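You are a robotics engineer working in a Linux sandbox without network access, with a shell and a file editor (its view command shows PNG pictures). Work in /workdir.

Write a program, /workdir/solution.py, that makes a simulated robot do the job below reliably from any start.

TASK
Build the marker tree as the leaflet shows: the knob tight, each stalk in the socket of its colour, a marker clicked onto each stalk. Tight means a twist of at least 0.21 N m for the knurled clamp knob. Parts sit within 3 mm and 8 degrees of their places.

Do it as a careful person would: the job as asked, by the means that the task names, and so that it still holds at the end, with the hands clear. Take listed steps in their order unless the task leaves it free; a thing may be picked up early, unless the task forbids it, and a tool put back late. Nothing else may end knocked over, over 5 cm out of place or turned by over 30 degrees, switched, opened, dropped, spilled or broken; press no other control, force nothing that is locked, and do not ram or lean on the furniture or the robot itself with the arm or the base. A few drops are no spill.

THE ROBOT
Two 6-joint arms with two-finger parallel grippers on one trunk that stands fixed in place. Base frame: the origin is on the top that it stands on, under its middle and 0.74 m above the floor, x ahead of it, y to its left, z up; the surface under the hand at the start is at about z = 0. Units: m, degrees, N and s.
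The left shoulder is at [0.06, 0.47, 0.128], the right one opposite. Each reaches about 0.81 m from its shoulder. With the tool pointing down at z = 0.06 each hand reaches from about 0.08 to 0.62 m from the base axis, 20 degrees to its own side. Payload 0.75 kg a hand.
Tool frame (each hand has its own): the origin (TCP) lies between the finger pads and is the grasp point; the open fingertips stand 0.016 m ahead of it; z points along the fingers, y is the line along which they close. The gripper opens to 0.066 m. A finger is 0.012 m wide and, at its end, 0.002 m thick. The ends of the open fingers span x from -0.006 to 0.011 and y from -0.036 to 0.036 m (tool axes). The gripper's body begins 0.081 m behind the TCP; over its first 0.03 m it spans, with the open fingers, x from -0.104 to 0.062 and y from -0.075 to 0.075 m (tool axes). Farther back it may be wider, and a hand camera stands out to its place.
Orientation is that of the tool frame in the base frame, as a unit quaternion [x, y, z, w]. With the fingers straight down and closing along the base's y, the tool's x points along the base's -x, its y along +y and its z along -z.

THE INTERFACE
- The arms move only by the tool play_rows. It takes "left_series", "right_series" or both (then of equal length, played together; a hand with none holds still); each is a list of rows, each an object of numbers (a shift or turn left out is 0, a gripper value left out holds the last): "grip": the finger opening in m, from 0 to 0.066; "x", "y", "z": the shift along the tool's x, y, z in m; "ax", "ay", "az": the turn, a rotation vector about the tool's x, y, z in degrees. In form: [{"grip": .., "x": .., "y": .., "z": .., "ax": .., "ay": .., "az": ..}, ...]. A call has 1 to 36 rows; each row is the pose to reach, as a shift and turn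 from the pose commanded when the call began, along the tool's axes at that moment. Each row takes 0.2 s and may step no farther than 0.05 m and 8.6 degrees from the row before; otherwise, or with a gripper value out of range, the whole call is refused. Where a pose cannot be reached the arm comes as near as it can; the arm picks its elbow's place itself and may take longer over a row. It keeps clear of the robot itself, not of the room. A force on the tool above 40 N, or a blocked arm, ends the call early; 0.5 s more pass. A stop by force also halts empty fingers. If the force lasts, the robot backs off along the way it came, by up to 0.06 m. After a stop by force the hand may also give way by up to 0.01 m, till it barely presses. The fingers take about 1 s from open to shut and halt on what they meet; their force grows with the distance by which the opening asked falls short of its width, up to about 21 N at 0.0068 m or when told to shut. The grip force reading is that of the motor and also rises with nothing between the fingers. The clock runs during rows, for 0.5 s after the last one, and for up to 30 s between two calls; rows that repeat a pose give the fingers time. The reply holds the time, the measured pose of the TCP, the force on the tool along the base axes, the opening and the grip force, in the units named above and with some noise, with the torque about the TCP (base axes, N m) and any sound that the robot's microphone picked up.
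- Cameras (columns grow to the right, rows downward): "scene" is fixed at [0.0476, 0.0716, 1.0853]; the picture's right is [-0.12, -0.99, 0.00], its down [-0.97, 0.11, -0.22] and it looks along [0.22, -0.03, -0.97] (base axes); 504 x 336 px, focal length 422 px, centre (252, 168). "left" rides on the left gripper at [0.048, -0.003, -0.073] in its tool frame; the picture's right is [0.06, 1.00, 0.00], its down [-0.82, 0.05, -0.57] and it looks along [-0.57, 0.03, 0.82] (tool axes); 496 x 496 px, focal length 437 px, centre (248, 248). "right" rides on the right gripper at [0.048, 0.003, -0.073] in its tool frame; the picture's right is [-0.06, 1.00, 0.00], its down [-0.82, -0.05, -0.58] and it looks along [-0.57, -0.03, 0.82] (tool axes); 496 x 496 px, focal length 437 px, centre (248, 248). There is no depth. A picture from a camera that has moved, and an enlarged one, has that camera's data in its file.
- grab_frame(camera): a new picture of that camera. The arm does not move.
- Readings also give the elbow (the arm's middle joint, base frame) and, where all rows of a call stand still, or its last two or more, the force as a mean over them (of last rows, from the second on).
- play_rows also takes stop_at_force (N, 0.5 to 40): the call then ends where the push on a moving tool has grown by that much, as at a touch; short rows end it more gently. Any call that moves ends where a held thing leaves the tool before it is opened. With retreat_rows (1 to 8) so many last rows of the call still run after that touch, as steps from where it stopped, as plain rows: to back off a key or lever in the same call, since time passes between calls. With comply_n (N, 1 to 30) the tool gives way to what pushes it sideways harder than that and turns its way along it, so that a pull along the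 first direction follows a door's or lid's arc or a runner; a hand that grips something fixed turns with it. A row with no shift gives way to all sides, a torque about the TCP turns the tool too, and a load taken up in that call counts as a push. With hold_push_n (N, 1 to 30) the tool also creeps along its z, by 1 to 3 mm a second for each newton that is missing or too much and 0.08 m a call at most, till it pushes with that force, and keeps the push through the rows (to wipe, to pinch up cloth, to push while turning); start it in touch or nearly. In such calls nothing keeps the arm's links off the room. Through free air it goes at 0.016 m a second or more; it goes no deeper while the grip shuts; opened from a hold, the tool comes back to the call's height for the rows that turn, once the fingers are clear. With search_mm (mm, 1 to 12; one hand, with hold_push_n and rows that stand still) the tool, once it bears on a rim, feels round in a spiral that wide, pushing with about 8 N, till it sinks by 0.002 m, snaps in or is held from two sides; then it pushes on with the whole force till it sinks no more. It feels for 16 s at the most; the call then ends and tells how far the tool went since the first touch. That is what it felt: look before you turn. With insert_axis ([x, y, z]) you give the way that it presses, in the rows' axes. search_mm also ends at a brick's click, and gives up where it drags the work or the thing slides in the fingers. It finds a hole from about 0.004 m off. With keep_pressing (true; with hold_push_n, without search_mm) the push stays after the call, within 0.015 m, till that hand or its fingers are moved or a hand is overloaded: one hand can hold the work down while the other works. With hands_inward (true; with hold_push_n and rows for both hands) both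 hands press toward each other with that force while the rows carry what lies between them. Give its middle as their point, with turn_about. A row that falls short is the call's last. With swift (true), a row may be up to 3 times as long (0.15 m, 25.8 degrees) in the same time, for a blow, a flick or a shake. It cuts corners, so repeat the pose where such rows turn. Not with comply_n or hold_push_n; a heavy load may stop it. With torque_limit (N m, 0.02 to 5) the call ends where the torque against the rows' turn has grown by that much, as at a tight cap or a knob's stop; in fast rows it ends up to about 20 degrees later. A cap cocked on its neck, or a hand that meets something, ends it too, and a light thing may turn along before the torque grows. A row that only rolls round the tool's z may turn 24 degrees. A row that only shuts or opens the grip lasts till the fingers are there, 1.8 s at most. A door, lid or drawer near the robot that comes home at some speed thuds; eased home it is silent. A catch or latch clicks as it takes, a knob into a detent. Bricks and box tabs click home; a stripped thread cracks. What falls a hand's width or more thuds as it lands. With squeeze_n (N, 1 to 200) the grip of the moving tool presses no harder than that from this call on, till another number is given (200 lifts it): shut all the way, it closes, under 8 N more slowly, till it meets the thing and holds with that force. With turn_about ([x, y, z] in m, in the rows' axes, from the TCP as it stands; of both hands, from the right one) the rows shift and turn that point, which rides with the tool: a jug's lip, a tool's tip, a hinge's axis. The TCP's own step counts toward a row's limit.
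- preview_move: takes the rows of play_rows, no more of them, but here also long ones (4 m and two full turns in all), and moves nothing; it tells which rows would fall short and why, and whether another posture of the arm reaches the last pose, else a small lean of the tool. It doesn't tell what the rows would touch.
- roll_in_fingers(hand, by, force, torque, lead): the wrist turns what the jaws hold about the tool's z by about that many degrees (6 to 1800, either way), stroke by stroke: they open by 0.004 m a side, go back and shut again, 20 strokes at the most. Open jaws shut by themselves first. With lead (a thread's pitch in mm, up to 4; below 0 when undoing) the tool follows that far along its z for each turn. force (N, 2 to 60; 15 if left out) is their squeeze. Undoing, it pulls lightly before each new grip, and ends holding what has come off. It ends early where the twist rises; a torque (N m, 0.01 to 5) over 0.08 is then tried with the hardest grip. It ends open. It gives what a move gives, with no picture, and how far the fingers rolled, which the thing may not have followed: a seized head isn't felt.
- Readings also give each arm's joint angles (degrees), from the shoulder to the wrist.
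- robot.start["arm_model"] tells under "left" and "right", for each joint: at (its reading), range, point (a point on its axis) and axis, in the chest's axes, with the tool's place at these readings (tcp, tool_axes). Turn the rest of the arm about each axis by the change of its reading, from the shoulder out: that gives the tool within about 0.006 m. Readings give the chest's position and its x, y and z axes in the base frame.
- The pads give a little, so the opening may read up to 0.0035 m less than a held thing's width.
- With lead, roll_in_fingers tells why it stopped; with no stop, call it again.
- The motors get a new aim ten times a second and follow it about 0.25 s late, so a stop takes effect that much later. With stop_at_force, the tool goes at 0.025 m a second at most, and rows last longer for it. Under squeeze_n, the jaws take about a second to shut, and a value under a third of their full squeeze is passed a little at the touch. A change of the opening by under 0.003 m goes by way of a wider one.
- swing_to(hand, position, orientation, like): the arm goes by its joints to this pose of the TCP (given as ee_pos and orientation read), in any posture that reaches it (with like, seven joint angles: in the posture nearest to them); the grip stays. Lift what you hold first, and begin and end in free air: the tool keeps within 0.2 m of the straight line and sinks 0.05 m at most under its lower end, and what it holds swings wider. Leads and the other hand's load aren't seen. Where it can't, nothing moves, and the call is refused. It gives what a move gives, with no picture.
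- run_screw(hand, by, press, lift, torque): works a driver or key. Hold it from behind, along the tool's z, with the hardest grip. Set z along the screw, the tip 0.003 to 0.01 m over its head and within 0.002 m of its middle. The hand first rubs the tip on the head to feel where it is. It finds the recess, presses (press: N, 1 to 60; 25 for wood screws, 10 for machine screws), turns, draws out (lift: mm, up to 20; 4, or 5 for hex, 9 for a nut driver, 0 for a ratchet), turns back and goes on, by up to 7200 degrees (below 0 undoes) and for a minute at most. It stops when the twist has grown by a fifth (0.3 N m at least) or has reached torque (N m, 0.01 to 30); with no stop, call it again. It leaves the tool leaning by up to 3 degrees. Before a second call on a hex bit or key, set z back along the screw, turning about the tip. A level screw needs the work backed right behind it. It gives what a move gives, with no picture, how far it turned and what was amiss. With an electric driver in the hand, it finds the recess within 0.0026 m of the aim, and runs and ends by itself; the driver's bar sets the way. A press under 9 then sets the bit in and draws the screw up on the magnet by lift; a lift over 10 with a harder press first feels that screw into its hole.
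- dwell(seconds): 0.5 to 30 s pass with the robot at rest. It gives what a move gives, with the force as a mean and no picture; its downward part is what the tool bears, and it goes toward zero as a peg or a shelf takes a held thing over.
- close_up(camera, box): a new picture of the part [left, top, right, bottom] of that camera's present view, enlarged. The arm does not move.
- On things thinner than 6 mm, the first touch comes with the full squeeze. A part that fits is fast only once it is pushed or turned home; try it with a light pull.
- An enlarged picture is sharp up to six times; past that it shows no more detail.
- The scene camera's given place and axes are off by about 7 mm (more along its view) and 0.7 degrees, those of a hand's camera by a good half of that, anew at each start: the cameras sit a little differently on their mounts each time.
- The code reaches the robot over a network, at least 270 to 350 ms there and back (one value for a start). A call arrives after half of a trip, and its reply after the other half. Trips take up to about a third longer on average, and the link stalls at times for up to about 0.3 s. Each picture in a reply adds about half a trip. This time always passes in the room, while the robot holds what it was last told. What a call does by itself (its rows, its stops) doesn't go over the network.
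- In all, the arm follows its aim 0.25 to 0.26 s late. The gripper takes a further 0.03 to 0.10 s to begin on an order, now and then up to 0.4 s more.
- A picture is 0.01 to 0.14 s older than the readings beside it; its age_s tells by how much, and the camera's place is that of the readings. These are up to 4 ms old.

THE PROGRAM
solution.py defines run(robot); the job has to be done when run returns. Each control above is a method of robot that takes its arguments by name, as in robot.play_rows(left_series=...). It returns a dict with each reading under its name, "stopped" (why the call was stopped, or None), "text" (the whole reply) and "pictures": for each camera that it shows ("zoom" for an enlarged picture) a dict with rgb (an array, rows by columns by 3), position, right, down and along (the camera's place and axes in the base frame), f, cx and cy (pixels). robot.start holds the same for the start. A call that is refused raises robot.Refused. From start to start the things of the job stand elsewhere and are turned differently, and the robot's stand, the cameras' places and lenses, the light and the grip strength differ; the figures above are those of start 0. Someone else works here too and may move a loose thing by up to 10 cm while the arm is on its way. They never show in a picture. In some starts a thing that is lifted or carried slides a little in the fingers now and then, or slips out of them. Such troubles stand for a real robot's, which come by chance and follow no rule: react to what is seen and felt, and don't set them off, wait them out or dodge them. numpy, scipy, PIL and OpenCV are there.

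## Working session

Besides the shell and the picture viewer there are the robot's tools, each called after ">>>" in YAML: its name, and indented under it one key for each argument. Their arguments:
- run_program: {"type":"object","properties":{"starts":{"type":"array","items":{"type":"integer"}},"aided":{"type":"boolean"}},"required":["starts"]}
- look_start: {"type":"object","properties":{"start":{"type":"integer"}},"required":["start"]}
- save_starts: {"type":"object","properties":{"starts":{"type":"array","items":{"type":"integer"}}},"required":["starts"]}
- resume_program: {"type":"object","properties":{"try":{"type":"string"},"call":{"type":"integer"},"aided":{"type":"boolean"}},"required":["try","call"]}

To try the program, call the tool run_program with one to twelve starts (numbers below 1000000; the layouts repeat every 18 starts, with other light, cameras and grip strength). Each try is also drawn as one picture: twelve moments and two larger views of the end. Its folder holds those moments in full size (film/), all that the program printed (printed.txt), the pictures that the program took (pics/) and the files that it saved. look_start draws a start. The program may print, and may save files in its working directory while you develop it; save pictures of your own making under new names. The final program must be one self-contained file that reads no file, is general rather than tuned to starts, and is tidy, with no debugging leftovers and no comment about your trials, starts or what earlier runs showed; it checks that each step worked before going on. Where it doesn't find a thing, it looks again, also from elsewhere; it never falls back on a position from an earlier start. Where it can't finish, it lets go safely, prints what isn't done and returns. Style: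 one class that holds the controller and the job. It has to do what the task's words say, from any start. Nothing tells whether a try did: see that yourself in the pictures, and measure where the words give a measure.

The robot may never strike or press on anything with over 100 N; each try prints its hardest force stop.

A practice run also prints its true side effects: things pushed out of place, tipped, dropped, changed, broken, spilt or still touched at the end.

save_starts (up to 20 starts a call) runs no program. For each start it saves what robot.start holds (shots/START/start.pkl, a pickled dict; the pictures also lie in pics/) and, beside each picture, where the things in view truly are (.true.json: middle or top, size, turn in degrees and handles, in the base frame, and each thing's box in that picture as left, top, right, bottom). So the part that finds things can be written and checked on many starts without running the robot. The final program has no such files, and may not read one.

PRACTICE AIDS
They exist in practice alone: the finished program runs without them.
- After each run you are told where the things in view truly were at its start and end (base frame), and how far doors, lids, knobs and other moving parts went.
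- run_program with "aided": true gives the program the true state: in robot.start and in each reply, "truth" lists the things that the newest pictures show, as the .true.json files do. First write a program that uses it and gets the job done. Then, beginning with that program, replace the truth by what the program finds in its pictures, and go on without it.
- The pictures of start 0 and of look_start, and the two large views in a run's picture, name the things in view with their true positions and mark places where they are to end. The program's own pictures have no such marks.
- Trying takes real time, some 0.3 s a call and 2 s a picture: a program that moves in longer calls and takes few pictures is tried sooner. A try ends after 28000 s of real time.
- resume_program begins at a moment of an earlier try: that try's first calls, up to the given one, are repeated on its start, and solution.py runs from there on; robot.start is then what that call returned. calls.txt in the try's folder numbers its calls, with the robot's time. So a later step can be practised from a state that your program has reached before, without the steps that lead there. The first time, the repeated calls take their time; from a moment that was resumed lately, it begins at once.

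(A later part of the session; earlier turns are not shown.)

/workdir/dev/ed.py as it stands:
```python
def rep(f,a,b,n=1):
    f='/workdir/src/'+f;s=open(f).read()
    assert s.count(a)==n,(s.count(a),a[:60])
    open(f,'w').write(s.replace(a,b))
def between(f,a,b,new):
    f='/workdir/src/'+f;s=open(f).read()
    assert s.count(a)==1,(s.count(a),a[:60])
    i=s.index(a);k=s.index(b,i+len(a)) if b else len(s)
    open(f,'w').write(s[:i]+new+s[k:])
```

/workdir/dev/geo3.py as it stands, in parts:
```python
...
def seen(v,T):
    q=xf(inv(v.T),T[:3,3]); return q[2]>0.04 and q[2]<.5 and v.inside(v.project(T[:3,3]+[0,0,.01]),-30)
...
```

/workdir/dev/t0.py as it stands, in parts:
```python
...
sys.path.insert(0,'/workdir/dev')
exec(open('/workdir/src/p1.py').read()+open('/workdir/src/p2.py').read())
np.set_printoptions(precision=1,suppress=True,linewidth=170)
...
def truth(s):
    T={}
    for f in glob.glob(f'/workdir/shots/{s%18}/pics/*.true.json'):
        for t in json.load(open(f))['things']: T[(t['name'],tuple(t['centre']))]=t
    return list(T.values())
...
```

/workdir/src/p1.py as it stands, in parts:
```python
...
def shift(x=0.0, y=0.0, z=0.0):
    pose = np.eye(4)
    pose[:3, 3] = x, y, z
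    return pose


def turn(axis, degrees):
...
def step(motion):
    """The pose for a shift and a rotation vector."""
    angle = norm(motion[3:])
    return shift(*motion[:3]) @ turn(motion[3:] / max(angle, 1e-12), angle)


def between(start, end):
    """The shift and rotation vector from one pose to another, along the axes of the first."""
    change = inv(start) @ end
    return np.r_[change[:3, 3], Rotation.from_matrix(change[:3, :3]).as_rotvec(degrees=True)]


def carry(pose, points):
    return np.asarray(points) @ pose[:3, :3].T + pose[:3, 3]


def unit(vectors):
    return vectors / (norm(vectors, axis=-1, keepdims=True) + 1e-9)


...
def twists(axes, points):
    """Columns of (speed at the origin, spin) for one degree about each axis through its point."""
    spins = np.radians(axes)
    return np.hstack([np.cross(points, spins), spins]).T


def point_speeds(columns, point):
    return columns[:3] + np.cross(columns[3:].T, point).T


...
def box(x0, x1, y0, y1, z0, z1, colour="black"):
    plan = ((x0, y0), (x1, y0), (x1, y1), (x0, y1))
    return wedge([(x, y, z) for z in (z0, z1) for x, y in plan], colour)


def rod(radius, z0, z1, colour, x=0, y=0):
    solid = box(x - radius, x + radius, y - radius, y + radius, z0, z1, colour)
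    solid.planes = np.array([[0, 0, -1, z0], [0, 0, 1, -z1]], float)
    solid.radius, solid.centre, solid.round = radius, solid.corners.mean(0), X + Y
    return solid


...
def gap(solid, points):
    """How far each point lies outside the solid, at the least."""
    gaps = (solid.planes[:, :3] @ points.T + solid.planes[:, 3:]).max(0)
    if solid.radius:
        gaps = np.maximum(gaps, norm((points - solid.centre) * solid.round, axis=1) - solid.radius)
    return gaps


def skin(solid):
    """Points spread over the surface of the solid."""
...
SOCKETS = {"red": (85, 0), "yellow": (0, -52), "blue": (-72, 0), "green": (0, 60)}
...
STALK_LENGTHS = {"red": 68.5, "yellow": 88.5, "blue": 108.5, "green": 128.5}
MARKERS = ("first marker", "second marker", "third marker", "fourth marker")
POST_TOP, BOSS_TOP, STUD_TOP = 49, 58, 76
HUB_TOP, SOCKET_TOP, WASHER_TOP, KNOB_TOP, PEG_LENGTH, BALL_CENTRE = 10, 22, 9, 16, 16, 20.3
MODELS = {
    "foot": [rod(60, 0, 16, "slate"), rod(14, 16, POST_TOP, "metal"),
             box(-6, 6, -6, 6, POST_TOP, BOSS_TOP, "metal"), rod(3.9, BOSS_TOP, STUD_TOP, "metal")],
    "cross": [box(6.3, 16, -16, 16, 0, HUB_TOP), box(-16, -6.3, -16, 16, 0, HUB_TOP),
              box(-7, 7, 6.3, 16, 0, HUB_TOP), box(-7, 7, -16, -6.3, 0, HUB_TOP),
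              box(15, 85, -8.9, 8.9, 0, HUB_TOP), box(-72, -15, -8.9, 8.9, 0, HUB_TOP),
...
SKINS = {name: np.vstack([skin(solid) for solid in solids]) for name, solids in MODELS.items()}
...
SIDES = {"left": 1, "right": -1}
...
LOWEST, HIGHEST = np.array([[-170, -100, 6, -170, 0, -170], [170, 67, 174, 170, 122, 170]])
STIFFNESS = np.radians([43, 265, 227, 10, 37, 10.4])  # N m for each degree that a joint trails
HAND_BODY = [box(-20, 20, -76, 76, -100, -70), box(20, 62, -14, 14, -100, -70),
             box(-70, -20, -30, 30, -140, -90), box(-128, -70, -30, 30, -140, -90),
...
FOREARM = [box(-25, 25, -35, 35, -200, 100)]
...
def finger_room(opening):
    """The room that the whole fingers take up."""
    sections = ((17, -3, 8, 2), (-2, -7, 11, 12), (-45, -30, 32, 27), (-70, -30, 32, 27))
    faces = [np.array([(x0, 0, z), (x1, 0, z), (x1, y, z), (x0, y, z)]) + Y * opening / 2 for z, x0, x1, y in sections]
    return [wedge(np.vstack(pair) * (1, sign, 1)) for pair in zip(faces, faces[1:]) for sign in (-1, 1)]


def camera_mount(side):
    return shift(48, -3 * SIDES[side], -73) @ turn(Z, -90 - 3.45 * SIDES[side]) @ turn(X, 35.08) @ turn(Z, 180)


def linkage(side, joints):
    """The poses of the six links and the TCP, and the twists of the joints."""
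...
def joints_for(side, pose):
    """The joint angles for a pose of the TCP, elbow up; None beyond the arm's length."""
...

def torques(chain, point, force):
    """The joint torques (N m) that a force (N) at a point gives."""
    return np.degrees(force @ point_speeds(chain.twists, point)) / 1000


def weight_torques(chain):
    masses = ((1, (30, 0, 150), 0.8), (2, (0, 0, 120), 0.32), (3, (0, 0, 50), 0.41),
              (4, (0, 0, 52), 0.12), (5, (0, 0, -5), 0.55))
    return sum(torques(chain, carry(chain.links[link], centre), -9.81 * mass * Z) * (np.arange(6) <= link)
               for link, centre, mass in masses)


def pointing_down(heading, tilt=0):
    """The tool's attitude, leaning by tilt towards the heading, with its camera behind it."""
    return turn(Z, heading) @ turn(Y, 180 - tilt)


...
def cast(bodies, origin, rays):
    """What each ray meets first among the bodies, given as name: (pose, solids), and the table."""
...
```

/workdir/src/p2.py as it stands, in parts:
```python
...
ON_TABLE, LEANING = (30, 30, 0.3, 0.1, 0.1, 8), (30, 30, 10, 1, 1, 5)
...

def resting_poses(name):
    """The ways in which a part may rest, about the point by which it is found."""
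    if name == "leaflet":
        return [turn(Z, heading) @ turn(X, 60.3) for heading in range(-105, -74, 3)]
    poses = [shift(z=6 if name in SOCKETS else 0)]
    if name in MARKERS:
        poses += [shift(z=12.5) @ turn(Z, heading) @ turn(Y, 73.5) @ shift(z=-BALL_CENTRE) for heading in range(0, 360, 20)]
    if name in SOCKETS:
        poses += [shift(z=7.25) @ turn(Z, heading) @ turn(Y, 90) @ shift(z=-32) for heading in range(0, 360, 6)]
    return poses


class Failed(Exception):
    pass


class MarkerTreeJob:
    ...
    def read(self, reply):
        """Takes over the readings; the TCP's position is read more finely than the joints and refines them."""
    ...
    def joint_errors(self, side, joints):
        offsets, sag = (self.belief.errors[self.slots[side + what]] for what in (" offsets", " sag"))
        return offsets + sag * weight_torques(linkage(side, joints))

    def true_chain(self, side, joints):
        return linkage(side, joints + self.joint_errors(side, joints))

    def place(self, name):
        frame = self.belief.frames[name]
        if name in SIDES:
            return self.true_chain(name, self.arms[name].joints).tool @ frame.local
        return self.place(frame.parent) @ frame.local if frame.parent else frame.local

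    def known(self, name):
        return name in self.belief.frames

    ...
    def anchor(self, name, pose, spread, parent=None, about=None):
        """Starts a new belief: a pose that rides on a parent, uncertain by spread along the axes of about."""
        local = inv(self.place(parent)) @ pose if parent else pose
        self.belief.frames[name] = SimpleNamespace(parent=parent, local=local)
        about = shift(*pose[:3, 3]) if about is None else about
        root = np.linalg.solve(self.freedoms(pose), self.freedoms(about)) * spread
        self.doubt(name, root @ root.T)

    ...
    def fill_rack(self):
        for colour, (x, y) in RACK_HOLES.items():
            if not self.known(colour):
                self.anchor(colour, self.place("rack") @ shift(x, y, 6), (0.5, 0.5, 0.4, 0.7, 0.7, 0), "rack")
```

View /workdir/v/m.png

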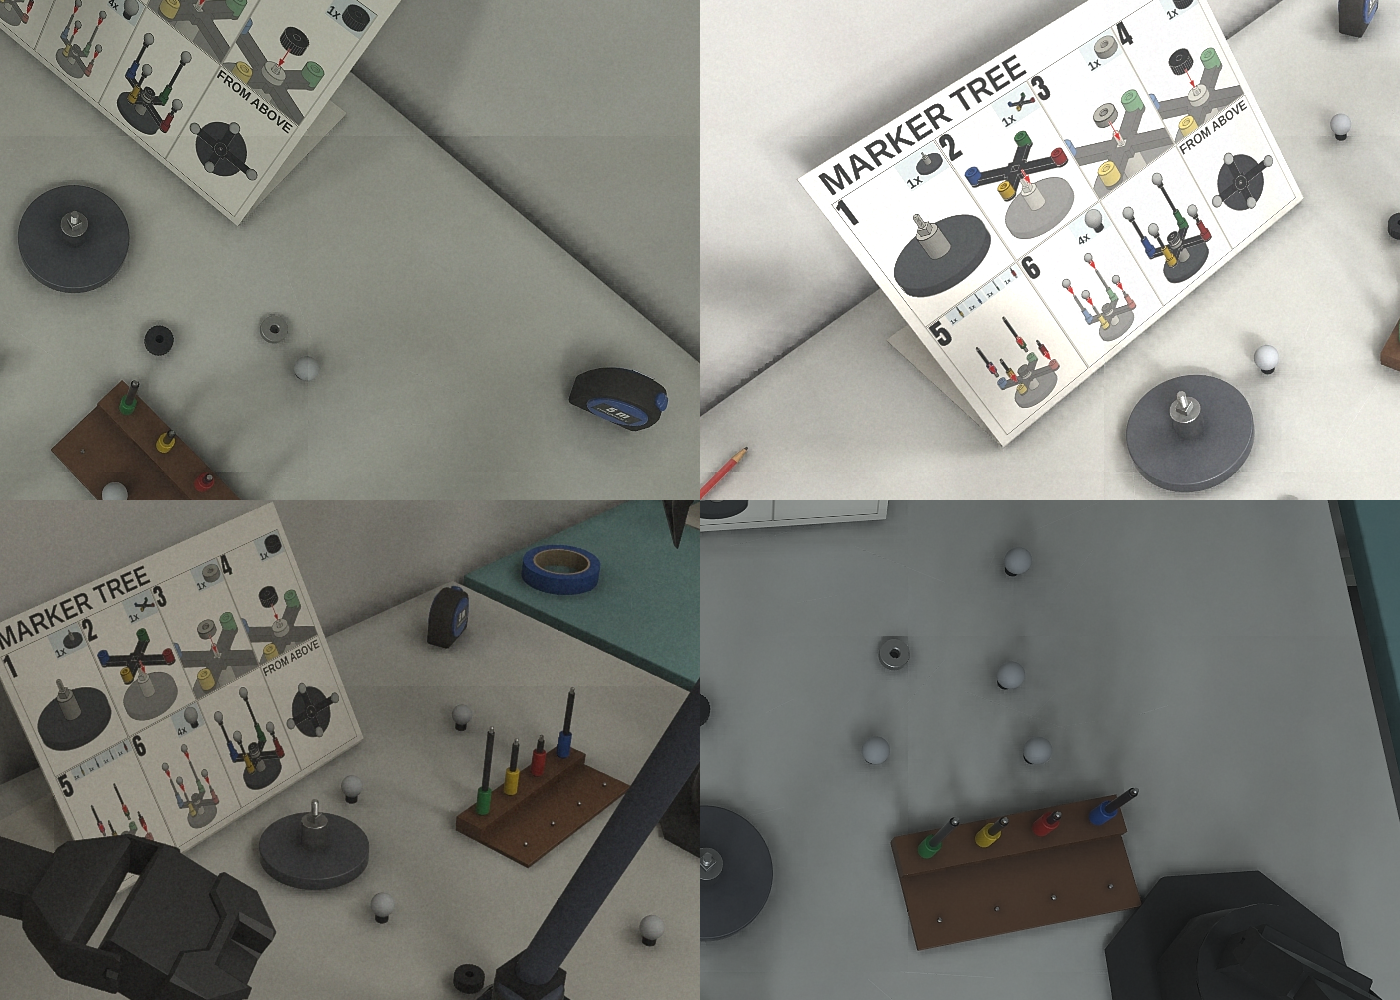

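```bash
cd /workdir/src; cat > p3.py <<'E'
    # --------------------------------------------------------------------------------------- moving

    def ask(self, control, **arguments):
        reply = getattr(self.robot, control)(**arguments)
        if "left_ee_pos" in reply:
            self.read(reply)
        return reply

    def aim_for(self, side, joints, heading):
        """The joint angles to ask for, so that sag and friction leave the arm at these when it comes from heading."""
        load = weight_torques(linkage(side, joints))
        sag, friction = self.arms[side].lag + (SAG + SAG_PER_NM * load, FRICTION + FRICTION_PER_NM * abs(load))
        return joints - sag + heading * friction

    def regain_aim(self, side):
        """Gives the arm a known aim where it stands, since rows are counted from the aim."""
        arm = self.arms[side]
        arm.command = linkage(side, self.aim_for(side, arm.joints, 0)).tool
        self.ask("swing_to", hand=side, position=(arm.command[:3, 3] / 1000).tolist(),
                 orientation=Rotation.from_matrix(arm.command[:3, :3]).as_quat().tolist())

    def play(self, side, aims, **options):
        """Plays rows through these joint aims; False if the robot cut them short."""
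        arm = self.arms[side]
        poses = [linkage(side, aim).tool for aim in aims]
        for first in range(0, len(poses), 36):
            batch = poses[first:first + 36]
            rows = [dict(zip(("x", "y", "z", "ax", "ay", "az"), (between(arm.command, pose) / ROW_UNITS).tolist()))
                    for pose in batch]
            reply = self.ask("play_rows", **{side + "_series": rows}, **options)
            arm.command = None if reply["stopped"] else batch[-1]
            if reply["stopped"]:
                return False
        return True

    def aims_along(self, side, waypoints, pace):
        """Aims that lead from here through joint waypoints, and the way each joint moves last."""
        aims, start, heading = [], self.arms[side].joints, np.zeros(6)
        for end in waypoints:
            travel, before = end - start, heading
            heading = np.where(abs(travel) > 0.02, np.sign(travel), heading)
            chains = [linkage(side, start + share * travel) for share in (0, 0.5, 1)]
            count = int(max(max(norm(point_speeds(chain.twists, chain.tool[:3, 3]) @ travel) / pace,
                                norm(np.degrees(chain.twists[3:]) @ travel) / 7) for chain in chains)) + 1
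            aims += [self.aim_for(side, start + travel * i / count, heading)
                     for i in range(int((heading == before).all()), count + 1)]
            start = end
        return aims, heading

    def follow(self, side, waypoints, pace=40, free=True):
        """Moves through joint waypoints by at most pace a row, and learns from how a free move ends."""
        arm, goal = self.arms[side], waypoints[-1]
        if arm.command is None:
            self.regain_aim(side)
        aims, heading = self.aims_along(side, waypoints, pace)
        if not self.play(side, aims + aims[-1:] * 2 + [self.aim_for(side, goal, 0)]):
            raise Failed("the arm was stopped: " + self.reply["stopped"])
        if free:
            miss = np.clip(arm.joints - goal, -0.5, 0.5) * abs(heading)
            arm.lag += 0.2 * np.array([miss, -miss * heading])

    def readings_for(self, side, pose):
        """The joint readings at which the TCP truly has this pose; None out of reach."""
        joints = joints_for(side, pose @ inv(self.belief.frames[side].local))
        if joints is None:
            return None
        joints = joints - self.joint_errors(side, joints)
        return joints if (joints > LOWEST).all() and (joints < HIGHEST).all() else None

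    def line_to(self, side, pose, spacing=8):
        start = self.place(side)
        motion = between(start, pose)
        count = int(norm(motion[:3]) / spacing) + 1
        waypoints = [self.readings_for(side, start @ step(motion * (i + 1) / count)) for i in range(count)]
        if any(joints is None for joints in waypoints):
            raise Failed("a straight move leads out of reach")
        return waypoints

    def glide(self, side, pose, pace=12, free=True):
        self.follow(side, self.line_to(side, pose, max(pace - 1, 4)), pace, free)

    def settle(self, side, pose, point=(0, 0, 0), tolerance=0.35):
        """Trims the pose till a point of the tool is on its mark, mostly with the wrist, which moves most finely."""
        for _ in range(6):
            now = self.place(side)
            miss = np.r_[carry(pose, point) - carry(now, point), now[:3, :3] @ between(now, pose)[3:]]
            if norm(miss[:2]) < tolerance and abs(miss[2]) < 0.7 and norm(miss[3:]) < 0.8:
                return
            columns = self.true_chain(side, self.arms[side].joints).twists
            scale = np.array([0.1, 0.1, 0.3, 0.4, 0.4, 0.4])
            slopes = np.vstack([point_speeds(columns, carry(now, point)), np.degrees(columns[3:])]) / scale[:, None]
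            used = np.ones(6, bool)
            for least in (0.04, 0.08, 0):
                travel = np.linalg.lstsq(np.vstack([slopes * used, np.eye(6) / 3]), np.r_[miss / scale, np.zeros(6)])[0]
                used &= abs(travel) >= least * np.array([1.5, 1, 1.5, 0.7, 0.7, 2])
            self.follow(side, [self.arms[side].joints + travel * used], 10)

    def set_fingers(self, side, opening):
        self.ask("play_rows", **{side + "_series": [{"grip": opening / 1000}] * 2})

    # ------------------------------------------------------------------------------------- planning

    def obstacles(self, side, without=None):
        """Rows of (point, radius) over everything that this arm must not touch."""
        skins = [carry(self.place(name), skin) for name, skin in SKINS.items()
                 if self.known(name) and name not in (without, self.arms[side].held)]
        points = np.vstack(skins + [FIXTURES])
        share = np.linspace(0, 0.7, 30)[:, None]
        pole = np.hstack([80 * Z + share * (self.place("scene")[:3, 3] - 80 * Z), 24 + 70 * share])
        other = other_side(side)
        limbs = limb_points(linkage(other, self.arms[other].joints), 6)
        return np.vstack([np.c_[points, np.ones(len(points))], pole, np.c_[limbs, np.linspace(50, 130, len(limbs))]])

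    def clearance(self, side, joints, hand, obstacles, load=None):
        """The least distance of hand, forearm and load (its pose in the hand) from the table and the obstacles."""
        chain = self.true_chain(side, joints)
        limbs = limb_points(chain, 3)
        near = obstacles[norm(obstacles[:, :3] - carry(chain.tool, (0, 0, -70)), axis=1) < 210 + obstacles[:, 3]]
        checks = [(chain.tool, hand, near), (chain.tool, HAND_BODY[:-1], np.c_[limbs, np.full(len(limbs), 28)]),
                  (chain.links[3], FOREARM, obstacles[obstacles[:, 2] > 160])]
        if load is not None:
            checks.append((chain.tool @ load, MODELS[self.arms[side].held], near))
        heights = [carry(chain.tool, solid.corners)[:, 2].min() for solid in hand]
        gaps = [min(heights[:len(HAND_BODY)]), 5 * min(heights) + 2]
        for pose, solids, spheres in checks:
            local = carry(inv(pose), spheres[:, :3])
            gaps += [np.min(gap(solid, local) - spheres[:, 3], initial=99) for solid in solids]
        return min(gaps)

    def strain(self, side, pose, hand, obstacles, room=3.5):
        """How awkward a pose of the TCP is; infinite if it is out of reach or touches something."""
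        joints = self.readings_for(side, pose)
        if joints is None or joints[2] < 24 or joints[4] < 16 or max(abs(joints[3::2])) > 160:
            return np.inf
        spare = self.clearance(side, joints, hand, obstacles) - room
        if spare < 0:
            return np.inf
        return (max(0, 1 - spare / 15) ** 2 * 3 + max(0, 3 - joints[2] / 20) ** 2 + max(0, 3 - joints[4] / 15) ** 2
                + (joints[3] / 60) ** 2 + (joints[5] / 150) ** 2)

    def travel(self, side, goal):
        """Takes the arm to these joint readings, as low as the things on the way allow."""
        arm = self.arms[side]
        hand, obstacles = HAND_BODY + finger_room(arm.opening), self.obstacles(side)
        load = self.belief.frames[arm.held].local if arm.held else None
        start = arm.joints

        def raised(joints, angle):
            return np.r_[joints[0], max(joints[1] - angle, -80), joints[2:]]

        def room(joints):
            return self.clearance(side, joints, hand, obstacles, load)

        def tightest(route):
            least = np.inf
            for begin, end in zip([start] + route, route):
                count = int(max(abs(end - begin) / (2, 2, 2, 5, 5, 5))) + 1
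                for joints in np.linspace(begin, end, count + 1)[1:]:
                    allowed = min([20] + [near + max(abs(joints - rest)[:3]) / 2 - 2 for rest, near in ends])
                    least = min(least, room(joints) - allowed)
                    if least < -25:
                        return least
            return least

        ends = [(start, room(start)), (goal, room(goal))]
        heights = [linkage(side, joints).tool[2, 3] for joints in (start, goal)]
        routes = [[goal]]
        for detour in ([], [np.r_[(start[0] + goal[0]) / 2, PARKED[1:]]], [READY]):
            for level in (60, 110, 170, 240, 330, 430):
                first, last = (raised(joints, np.degrees(max(level - height, 0) / reach_of(side, joints)))
                               for joints, height in zip((start, goal), heights))
                routes.append([first, *detour, last, goal])
        tried = []
        for route in routes:
            tried.append((tightest(route), route))
            if tried[-1][0] >= 0:
                break
        margin, route = max(tried, key=lambda entry: entry[0])
        if margin < -12:
            raise Failed("there is no clear way for the arm")
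        self.follow(side, route)

    def go_to(self, side, pose):
        joints = self.readings_for(side, pose)
        if joints is None:
            raise Failed("a pose is out of reach")
        self.travel(side, joints)

    def park(self, side):
        if max(abs(self.arms[side].joints - PARKED)) > 5:
            self.travel(side, PARKED)

    def viewpoint(self, side, target, distance, wish):
        """A free pose from which the hand's camera sees a point, as near to the wished attitude as may be."""
        hand, obstacles = HAND_BODY + finger_room(self.arms[side].opening), self.obstacles(side)
        mount = camera_mount(side)
        sight = carry(mount, distance * unit(Z - 0.17 * Y))
        tall = {name: (self.place(name), MODELS[name]) for name in ("leaflet", *SOCKETS) if self.known(name)}
        best = (np.inf, None)
        for heading, tilt in itertools.product(range(0, 360, 20), (-20, 0, 20, 40)):
            pose = shift(*target) @ pointing_down(heading, tilt) @ shift(*-sight)
            cost = (norm(between(wish, pose)[3:]) / 25) ** 2
            if cost < best[0]:
                eye = (pose @ mount)[:3, 3]
                hidden = cast(tall, eye, unit(target - eye)[None]).depth[0] < distance - 25
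                best = min(best, (cost + 30 * hidden + self.strain(side, pose, hand, obstacles, 25), pose),
                           key=lambda entry: entry[0])
        return best[1]

    def plan(self, name, goals, sides=tuple(SIDES), upright=False):
        """The easiest way to take a part and bring it to one of the goals, given as (cost, pose); None if there is none."""
        hand = HAND_BODY + finger_room(opening_for(name))
        best, here = SimpleNamespace(cost=np.inf), self.place(name)
        for side in sides:
            around, ahead = self.obstacles(side), self.obstacles(side, name)
            for extra, grips in grip_choices(name, here, upright):
                if extra < best.cost:
                    cost, grip = cheapest((self.strain(side, here @ grip, hand, around), grip) for grip in grips)
                    if extra + cost < best.cost:
                        cost += extra + self.best_goal(side, grip, goals, hand, ahead)[0]
                        if cost < best.cost:
                            best = SimpleNamespace(cost=cost, side=side, grip=grip)
        return best if np.isfinite(best.cost) else None

    def best_goal(self, side, grip, goals, hand, obstacles):
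        def reachable(goal):
            return self.readings_for(side, shift(z=40) @ goal @ grip) is not None

        return cheapest((extra + self.strain(side, goal @ grip, hand, obstacles), goal)
                        for extra, goal in goals if reachable(goal))

E
cat > /tmp/e.py <<'E'
from ed import *
rep('p1.py','''HAND_BODY = [''','''SAG, SAG_PER_NM = np.array([0, 0, 0.33, 0, 0, 0]), np.array([0, 0.216, 0, 3, 1, 0])
FRICTION, FRICTION_PER_NM = np.array([0.4, 0.25, 0.75, 0.22, 0.25, 0.45]), np.array([0, 0.105, 0, 0, 0, 0])
ROW_UNITS = np.array([1000, 1000, 1000, 1, 1, 1])
PARKED, READY = np.array([[-30.0, -28, 105, 0, 100, 0], [35, -35, 95, 0, 105, 0]])
FIXTURES = np.vstack([skin(solid) for solid in [rod(50, 0, 95, "black")] + [
    solid for y in (470, -470) for solid in (rod(98, 0, 14, "black", 60, y), rod(62, 0, 140, "black", 60, y),
                                             box(-130, 0, y - 50, y + 50, 0, 65))]])
HAND_BODY = [''')
rep('p1.py','''def torques(''','''def other_side(side):
    return "right" if side == "left" else "left"


def reach_of(side, joints):
    chain = linkage(side, joints)
    return max(norm(chain.tool[:2, 3] - chain.links[0, :2, 3]), 150)


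def limb_points(chain, last):
    """Points along the arm from the shoulder to one of its links."""
    corners = [chain.links[1, :3, 3], carry(chain.links[1], 300 * Z), *chain.links[2:last + 1, :3, 3]]
    return np.vstack([np.linspace(start, end, int(norm(end - start) / 20) + 2) for start, end in zip(corners, corners[1:])])


def torques(''')
rep('p2.py','''class Failed(''','''def cheapest(entries):
    return min(entries, key=lambda entry: entry[0], default=(np.inf, None))


def opening_for(name):
    return GRIPS[name].width + 20


def grip_choices(name, pose, upright):
    """Lists of poses of the TCP on a part, each list with its cost; within a list the part goes to its goal alike."""
    grip = GRIPS[name]
    standing = pose[2, 2] > 0.7
    tilts = (0,) if upright else (0, 15, 25, 35, 45, -15, -25) if standing else (35, 45, 55, 65, 75, 90, -35, -45, -60, -75, -90)
    choices = []
    for tilt in tilts:
        tool = pointing_down(0, tilt) @ shift(-grip.pad[0], 0, -grip.pad[1])
        if name == "cross":
            choices += [(abs(tilt) / 15 + 2 * bool(back), [turn(Z, arm) @ shift(27, 0, grip.height) @ turn(Z, back) @ tool])
                        for arm in range(0, 360, 90) for back in (0, 180)]
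        else:
            level = 0 if standing else np.degrees(np.arctan2(pose[2, 1], pose[2, 0]))
            spins = range(0, 360, 15) if standing else (level, level + 180)
            choices.append((abs(tilt) / 15 + (tilt < 0), [shift(z=grip.height) @ turn(Z, spin) @ tool for spin in spins]))

    def off_the_ground(tool):
        lowest = carry(pose @ tool, FINGERTIP)[:, 2].min() - min(pose[2, 3], carry(pose, SKINS[name])[:, 2].min())
        return inv(pose) @ shift(z=max(1.2 - lowest, 0)) @ pose @ tool

    return sorted(((cost, [off_the_ground(tool) for tool in tools]) for cost, tools in choices), key=lambda entry: entry[0])


class Failed(''')
rep('p2.py','''

def resting_poses''','''GRIPS = {"cross": SimpleNamespace(width=17.8, height=5.5, pad=(2.5, 11)),
         "washer": SimpleNamespace(width=28, height=5, pad=(2.5, 12)),
         "knob": SimpleNamespace(width=29.4, height=10, pad=(0, 9)),
         **dict.fromkeys(SOCKETS, SimpleNamespace(width=14.5, height=36, pad=(2.5, 6))),
         **dict.fromkeys(MARKERS, SimpleNamespace(width=25, height=BALL_CENTRE, pad=(2.5, 7)))}
FINGERTIP = np.array([(-3, 0, 17), (8, 0, 17)])


def resting_poses''')
E
PYTHONPATH=/workdir/dev python3 /tmp/e.py; cd ../dev; sed -i "s#exec(open('/workdir/src/p1.py').read()+open('/workdir/src/p2.py').read())#exec(''.join(open(f).read() for f in sorted(glob.glob('/workdir/src/p?.py'))))#" t0.py
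cat > t5.py <<'E'
exec(open('/workdir/dev/t0.py').read())
def setup(s):
    j=MarkerTreeJob(SimpleNamespace(start=pickle.load(open(f'/workdir/shots/{s}/start.pkl','rb'))))
    for a in j.arms.values(): a.joints=PARKED.copy()
    m=iter(MARKERS);seen=[]
    for t in truth(s):
        x,y,z=np.array(t['centre'])*1000;T=shift(x,y)@turn(Z,t['yaw']);n=t['name']
        if any(n==a and abs(x-b)+abs(y-c)<5 for a,b,c in seen): continue
        seen.append((n,x,y))
        if n=='reflecting marker': j.anchor(next(m),T@(shift(z=z-16) if t['tilt']<30 else resting_poses(MARKERS[0])[1]),ON_TABLE)
        elif 'cross' in n: j.anchor('cross',T@shift(-6.5,-4),ON_TABLE)
        elif n=='leaflet': j.anchor(n,T@shift(y=-96.5)@turn(X,60.3),ON_TABLE)
        elif n.split()[-1] in MODELS: j.anchor(n.split()[-1],T,ON_TABLE)
    j.fill_rack();return j
def show(j,n,goals,**kw):
    if not j.known(n): return f'{n[:3]}:?',None
    p=j.plan(n,goals,**kw)
    if p is None: return f'{n[:3]}:NONE',goals[0][1]
    g=j.best_goal(p.side,p.grip,goals,HAND_BODY+finger_room(opening_for(n)),j.obstacles(p.side,n))[1]
    return f'{n[:3]}:{p.side[0]}{np.degrees(np.arcsin(p.grip[2,0]*-1)):.0f}/{p.cost:.1f}',g
spin=lambda T:[(0,T@turn(Z,a)) for a in range(0,360,15)]
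if __name__=='__main__':
  for s in map(int,sys.argv[1:]):
    j=setup(s);F=j.place('foot');out=[];t=time.time()
    goals=[F@shift(z=POST_TOP)@turn(Z,a) for a in range(0,360,90)]
    goals=[(max(0,max(norm(carry(g,(x,y,0))[:2]-(60,-470)) for x,y in SOCKETS.values())-560)/15,g) for g in goals]
    o,g=show(j,'cross',goals);out.append(o);C=g if g is not None else goals[0][1];j.anchor('cross',C,ON_TABLE)
    for n,T,kw in [('washer',C@shift(z=10),{}),('knob',C@shift(z=19),dict(upright=True))]+[(c,C@shift(*xy,6),{}) for c,xy in SOCKETS.items()]+[(m,C@shift(*xy,STALK_LENGTHS[c]),{}) for m,(c,xy) in zip(MARKERS,SOCKETS.items())]:
        o,g=show(j,n,spin(T),**kw);out.append(o);j.anchor(n,T,ON_TABLE)
    print(s,*out,'%.0fs'%(time.time()-t),flush=True)
E
export OMP_NUM_THREADS=1 OPENBLAS_NUM_THREADS=1; (python3 t5.py 9 10 11 12 13 14 15 16 17 > /tmp/a.txt &  python3 t5.py 0 1 2 3 4 5 6 7 8; wait); cat /tmp/a.txt
```

```text
0 cro:NONE was:NONE kno:l0/2.8 red:r0/3.0 yel:r0/3.7 blu:r15/5.9 gre:r25/7.0 fir:r0/1.6 sec:r0/1.2 thi:r0/1.2 fou:r0/1.2 7s
1 cro:NONE was:NONE kno:NONE red:r0/3.6 yel:r15/4.7 blu:r25/6.9 gre:r25/6.8 fir:r0/1.3 sec:r15/2.7 thi:l0/1.3 fou:r25/4.1 8s
2 cro:NONE was:NONE kno:l0/2.2 red:r0/3.6 yel:r0/4.1 blu:r15/6.0 gre:r25/6.8 fir:r25/4.9 sec:l25/3.4 thi:r15/2.6 fou:r0/1.6 9s
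3 cro:NONE was:NONE kno:r0/2.2 red:r0/3.4 yel:r0/4.0 blu:r15/5.8 gre:r25/6.9 fir:r0/1.3 sec:r0/1.3 thi:r0/2.6 fou:r0/1.2 8s
4 cro:NONE was:NONE kno:r0/2.3 red:r0/3.5 yel:r0/4.0 blu:r15/6.0 gre:l25/6.5 fir:l0/2.2 sec:l0/1.3 thi:r15/2.7 fou:r0/2.2 11s
5 cro:NONE was:NONE kno:NONE red:r0/3.3 yel:r0/3.9 blu:r15/5.9 gre:r25/6.7 fir:r25/3.8 sec:r0/1.7 thi:r15/2.8 fou:r15/2.8 9s
6 cro:NONE was:NONE kno:r0/2.2 red:r15/5.8 yel:r0/4.0 blu:r15/6.0 gre:l25/6.5 fir:r15/3.7 sec:r0/1.4 thi:r0/1.3 fou:r15/2.3 10s
7 cro:NONE was:NONE kno:r0/2.2 red:r0/3.6 yel:r0/4.2 blu:r15/6.0 gre:r25/6.7 fir:NONE sec:r0/1.3 thi:r15/3.0 fou:NONE 8s
8 cro:NONE was:NONE kno:r0/2.2 red:r0/3.2 yel:r0/3.8 blu:r15/6.1 gre:r25/7.0 fir:r0/1.3 sec:r0/1.3 thi:r0/1.2 fou:r0/1.3 7s
9 cro:NONE was:NONE kno:NONE red:l15/6.8 yel:l0/6.2 blu:r25/5.9 gre:l25/6.6 fir:l-25/4.4 sec:r45/8.2 thi:r25/4.6 fou:r35/5.2 9s
10 cro:NONE was:NONE kno:l0/2.2 red:r0/3.7 yel:r0/3.9 blu:r15/6.0 gre:r25/6.7 fir:r0/2.5 sec:l0/2.6 thi:r0/1.6 fou:r15/2.3 10s
11 cro:NONE was:NONE kno:l0/2.3 red:r45/8.9 yel:r15/4.7 blu:r15/6.0 gre:l25/6.3 fir:l0/1.5 sec:l0/1.8 thi:r0/1.3 fou:r15/2.4 8s
12 cro:NONE was:NONE kno:NONE red:r15/5.6 yel:r35/7.1 blu:NONE gre:l25/6.6 fir:l15/2.3 sec:r45/5.7 thi:l0/1.5 fou:l25/3.7 8s
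13 cro:NONE was:NONE kno:l0/2.7 red:r0/4.2 yel:r0/4.2 blu:r15/6.0 gre:l25/6.4 fir:r15/2.5 sec:r0/1.2 thi:r0/1.3 fou:r15/3.2 9s
14 cro:NONE was:NONE kno:r0/2.2 red:r0/3.2 yel:r0/3.9 blu:r15/6.0 gre:r25/6.9 fir:r0/1.7 sec:l0/1.8 thi:r0/1.4 fou:r0/1.3 8s
15 cro:NONE was:NONE kno:l0/2.2 red:r0/4.3 yel:r0/3.9 blu:r25/6.3 gre:l25/6.6 fir:r15/2.3 sec:l0/1.3 thi:r25/3.9 fou:r35/4.9 9s
16 cro:NONE was:NONE kno:l0/3.5 red:r45/8.6 yel:r15/5.4 blu:r15/6.0 gre:l25/6.4 fir:l0/1.2 sec:r25/3.9 thi:r25/3.9 fou:l15/3.0 9s
17 cro:NONE was:NONE kno:NONE red:r0/3.4 yel:r0/3.9 blu:r15/6.0 gre:r25/6.8 fir:r0/1.8 sec:r0/1.3 thi:r0/1.5 fou:l15/2.5 8s
```

```bash
cd /workdir/dev; cat > /tmp/e.py <<'E'
from ed import *
rep('p3.py','return cheapest((extra + self.strain(side, goal @ grip, hand, obstacles), goal)','return cheapest((extra + self.strain(side, shift(z=4) @ goal @ grip, hand, obstacles), goal)')
rep('p2.py','return GRIPS[name].width + 20','return GRIPS[name].width + (30 if name == "cross" else 20)')
rep('p2.py','shift(27, 0, grip.height)','shift(28, 0, grip.height)')
E
PYTHONPATH=/workdir/dev python3 /tmp/e.py; cat > t6.py <<'E'
exec(open('/workdir/dev/t5.py').read().split("if __name__")[0])
for s in range(18):
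    j=setup(s);F=j.place('foot')
    goals=[(0,F@shift(z=POST_TOP)@turn(Z,a)) for a in range(0,360,90)]
    o=[show(j,'cross',[g])[0] for g in goals];j.anchor('cross',goals[0][1],ON_TABLE)
    print(s,*o,show(j,'washer',spin(F@shift(z=59)))[0],[j.place(n)[:2,3] for n in('foot','washer','knob') if j.known(n)])
j=setup(7)
for m in MARKERS:
    T=j.place(m);hand=HAND_BODY+finger_room(45);print(m,T[:3,3])
    for side in SIDES:
        ob=j.obstacles(side)
        print('  ',side,[round(min(j.strain(side,T@g,hand,ob) for g in gs),1) for c,gs in grip_choices(m,T,False)])
E
export OMP_NUM_THREADS=1 OPENBLAS_NUM_THREADS=1; python3 t6.py | sed 's/np.float64//g;s/array//g'
```

```text
0 cro:l0/3.2 cro:l0/3.0 cro:l0/2.8 cro:l0/3.2 was:r0/4.2 [([244., -57.]), ([368., -15.]), ([399.,  44.])]
1 cro:l0/2.9 cro:l0/2.3 cro:l0/2.2 cro:l0/2.2 was:l15/5.4 [([306.,  50.]), ([449.,   0.]), ([450., -73.])]
2 cro:l0/2.6 cro:l0/2.5 cro:l0/2.3 cro:l0/2.6 was:l0/4.2 [([221., -33.]), ([373., 285.]), ([436., 103.])]
3 cro:l0/2.2 cro:l0/2.8 cro:l0/2.3 cro:l0/2.2 was:r0/4.2 [([192., -22.]), ([ 388., -215.]), ([344., -24.])]
4 cro:l0/2.1 cro:l0/2.3 cro:l0/2.8 cro:l0/2.3 was:l0/4.2 [([159.,  19.]), ([316.,  42.]), ([269., -48.])]
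5 cro:l-15/4.8 cro:l-15/4.5 cro:l-15/4.7 cro:l0/5.4 was:l15/5.7 [([340., -57.]), ([336., 105.]), ([ 90., -30.])]
6 cro:l0/2.9 cro:l0/2.3 cro:l0/2.2 cro:l0/2.3 was:l0/4.2 [([187.,  28.]), ([445., 108.]), ([317., -34.])]
7 cro:l0/2.1 cro:l0/2.4 cro:l0/2.7 cro:l0/2.3 was:l0/4.2 [([196.,   5.]), ([363., 191.]), ([ 311., -128.])]
8 cro:l0/2.9 cro:l0/2.8 cro:l0/2.9 cro:l0/2.8 was:l0/4.3 [([183., -59.]), ([419., 182.]), ([ 416., -143.])]
9 cro:l0/2.3 cro:l0/2.7 cro:l0/2.2 cro:l0/2.2 was:l0/4.2 [([298., 161.]), ([167., 163.]), ([ 304., -170.])]
10 cro:l0/2.6 cro:l0/2.8 cro:l0/2.2 cro:l0/2.2 was:l0/4.2 [([184.,   5.]), ([328.,  15.]), ([384.,  33.])]
11 cro:l0/2.4 cro:l0/2.6 cro:l0/2.1 cro:l0/2.3 was:l0/4.3 [([239.,  49.]), ([243., 145.]), ([434., 108.])]
12 cro:l0/2.9 cro:l0/2.3 cro:l0/2.2 cro:l0/2.2 was:l0/4.3 [([269., 167.]), ([388., 225.]), ([ 105., -155.])]
13 cro:l0/2.7 cro:l0/2.4 cro:l0/2.1 cro:l0/2.4 was:l0/4.2 [([199.,  24.]), ([329., 250.]), ([309.,  27.])]
14 cro:l0/3.3 cro:l0/2.9 cro:l0/3.2 cro:l0/3.7 was:r0/4.2 [([236., -66.]), ([ 351., -223.]), ([ 460., -440.])]
15 cro:l0/2.8 cro:l0/2.3 cro:l0/2.2 cro:l0/2.3 was:l15/5.3 [([236.,  80.]), ([284., -88.]), ([361., 120.])]
16 cro:l0/2.2 cro:l0/2.2 cro:l0/2.8 cro:l0/2.3 was:r15/5.8 [([304.,  80.]), ([ 387., -138.]), ([289., -63.])]
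17 cro:l15/5.5 cro:r-15/4.6 cro:r-15/4.6 cro:r-15/5.2 was:r0/4.2 [([316., -74.]), ([ 455., -139.]), ([443.,   6.])]
first marker [89. -9.  0.]
   left [inf, (2.4), (1.9), (1.5), (2.4), (1.6), (3.3)]
   right [inf, (1.9), (2.0), (1.4), (2.4), (2.0), (3.3)]
second marker [334. -72.   0.]
   left [inf, (1.3), (1.2), (2.6), (1.9), (2.3), (2.5)]
   right [(1.3), (1.4), (1.7), (1.3), (2.2), (1.3), (2.6)]
third marker [ 361. -349.    0.]
   left [inf, inf, inf, inf, inf, inf, inf]
   right [(1.2), (1.8), (2.1), (1.2), (2.3), (1.2), (2.5)]
fourth marker [   2.3 -159.6    6.7]
   left [inf, inf, inf, inf, inf, inf, inf, inf, inf, inf, inf]
   right [inf, inf, inf, inf, inf, inf, inf, inf, inf, inf, inf]
```

```bash
cd /workdir/dev; cat > t7.py <<'E'
exec(open('/workdir/dev/t5.py').read().split("if __name__")[0])
j=setup(7);m=MARKERS[3];T=j.place(m);hand=HAND_BODY+finger_room(45);ob=j.obstacles('right');print(T)
for c,gs in grip_choices(m,T,False):
    for g in gs:
        P=T@g
        if P[2,2]>-.5: continue
        q=j.readings_for('right',P)
        loc=carry(inv(P),ob[:,:3]);G=np.array([gap(s,loc)-ob[:,3] for s in hand]);a,b=np.unravel_index(G.argmin(),G.shape)
        print('%.1f'%c,P[:3,2]*10,q,G.min(),a,ob[b])
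E
python3 t7.py
```

```text
[[   0.     1.     0.1    2.3]
 [  -0.3    0.1   -1.  -159.6]
 [  -1.     0.     0.3    6.7]
 [   0.     0.     0.     1. ]]
2.3 [-0.5  6.2 -7.8] [ 105.5   -8.   158.2 -141.6   10.5  -29.7] 8.99999999999999 6 [  16.5 -177.9   12.5    1. ]
3.0 [-0.4  4.8 -8.8] [ 103.9   -8.2  151.4  -26.5    9.6 -146. ] 8.999999999999995 6 [  16.5 -177.9   12.5    1. ]
3.3 [-0.5  6.2 -7.8] [ 105.3   -8.2  157.3 -138.1    9.6  146.6] 5.90531550986735 3 [-61.9 -95.7 172.2  32.4]
3.7 [-0.3  3.2 -9.5] [ 102.6   -5.7  144.2   -6.1   23.3 -167.1] 8.999999999999993 6 [  16.5 -177.9   12.5    1. ]
4.0 [-0.4  4.8 -8.8] [103.7  -8.  150.4 -24.1  10.2  31.5] -4.044776938089534 3 [-61.9 -95.7 172.2  32.4]
4.3 [-0.1  1.5 -9.9] None 8.999999999999995 5 [  -8.8 -176.2   14.6    1. ]
5.0 [  0.   -0.3 -10. ] None 8.999999999999995 5 [  -8.8 -176.2   14.6    1. ]
5.0 [-0.2  2.3 -9.7] [102.   -3.2 139.4  -3.2  30.4   9.5] -16.359041382364374 3 [-49.5 -76.6 153.8  30.8]
6.0 [ 0.2 -2.8 -9.6] None -9.044776938089505 4 [-61.9 -95.7 172.2  32.4]
6.0 [  0.   -0.3 -10. ] [100.7   4.5 128.1   0.2  48.9   5.6] -28.673305826639233 3 [-37.1 -57.4 135.3  29.1]
7.0 [ 0.2 -2.8 -9.6] [ 99.9  13.7 116.9   1.5  65.9   4.1] -33.76923853432214 3 [-24.8 -38.3 116.9  27.4]
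```

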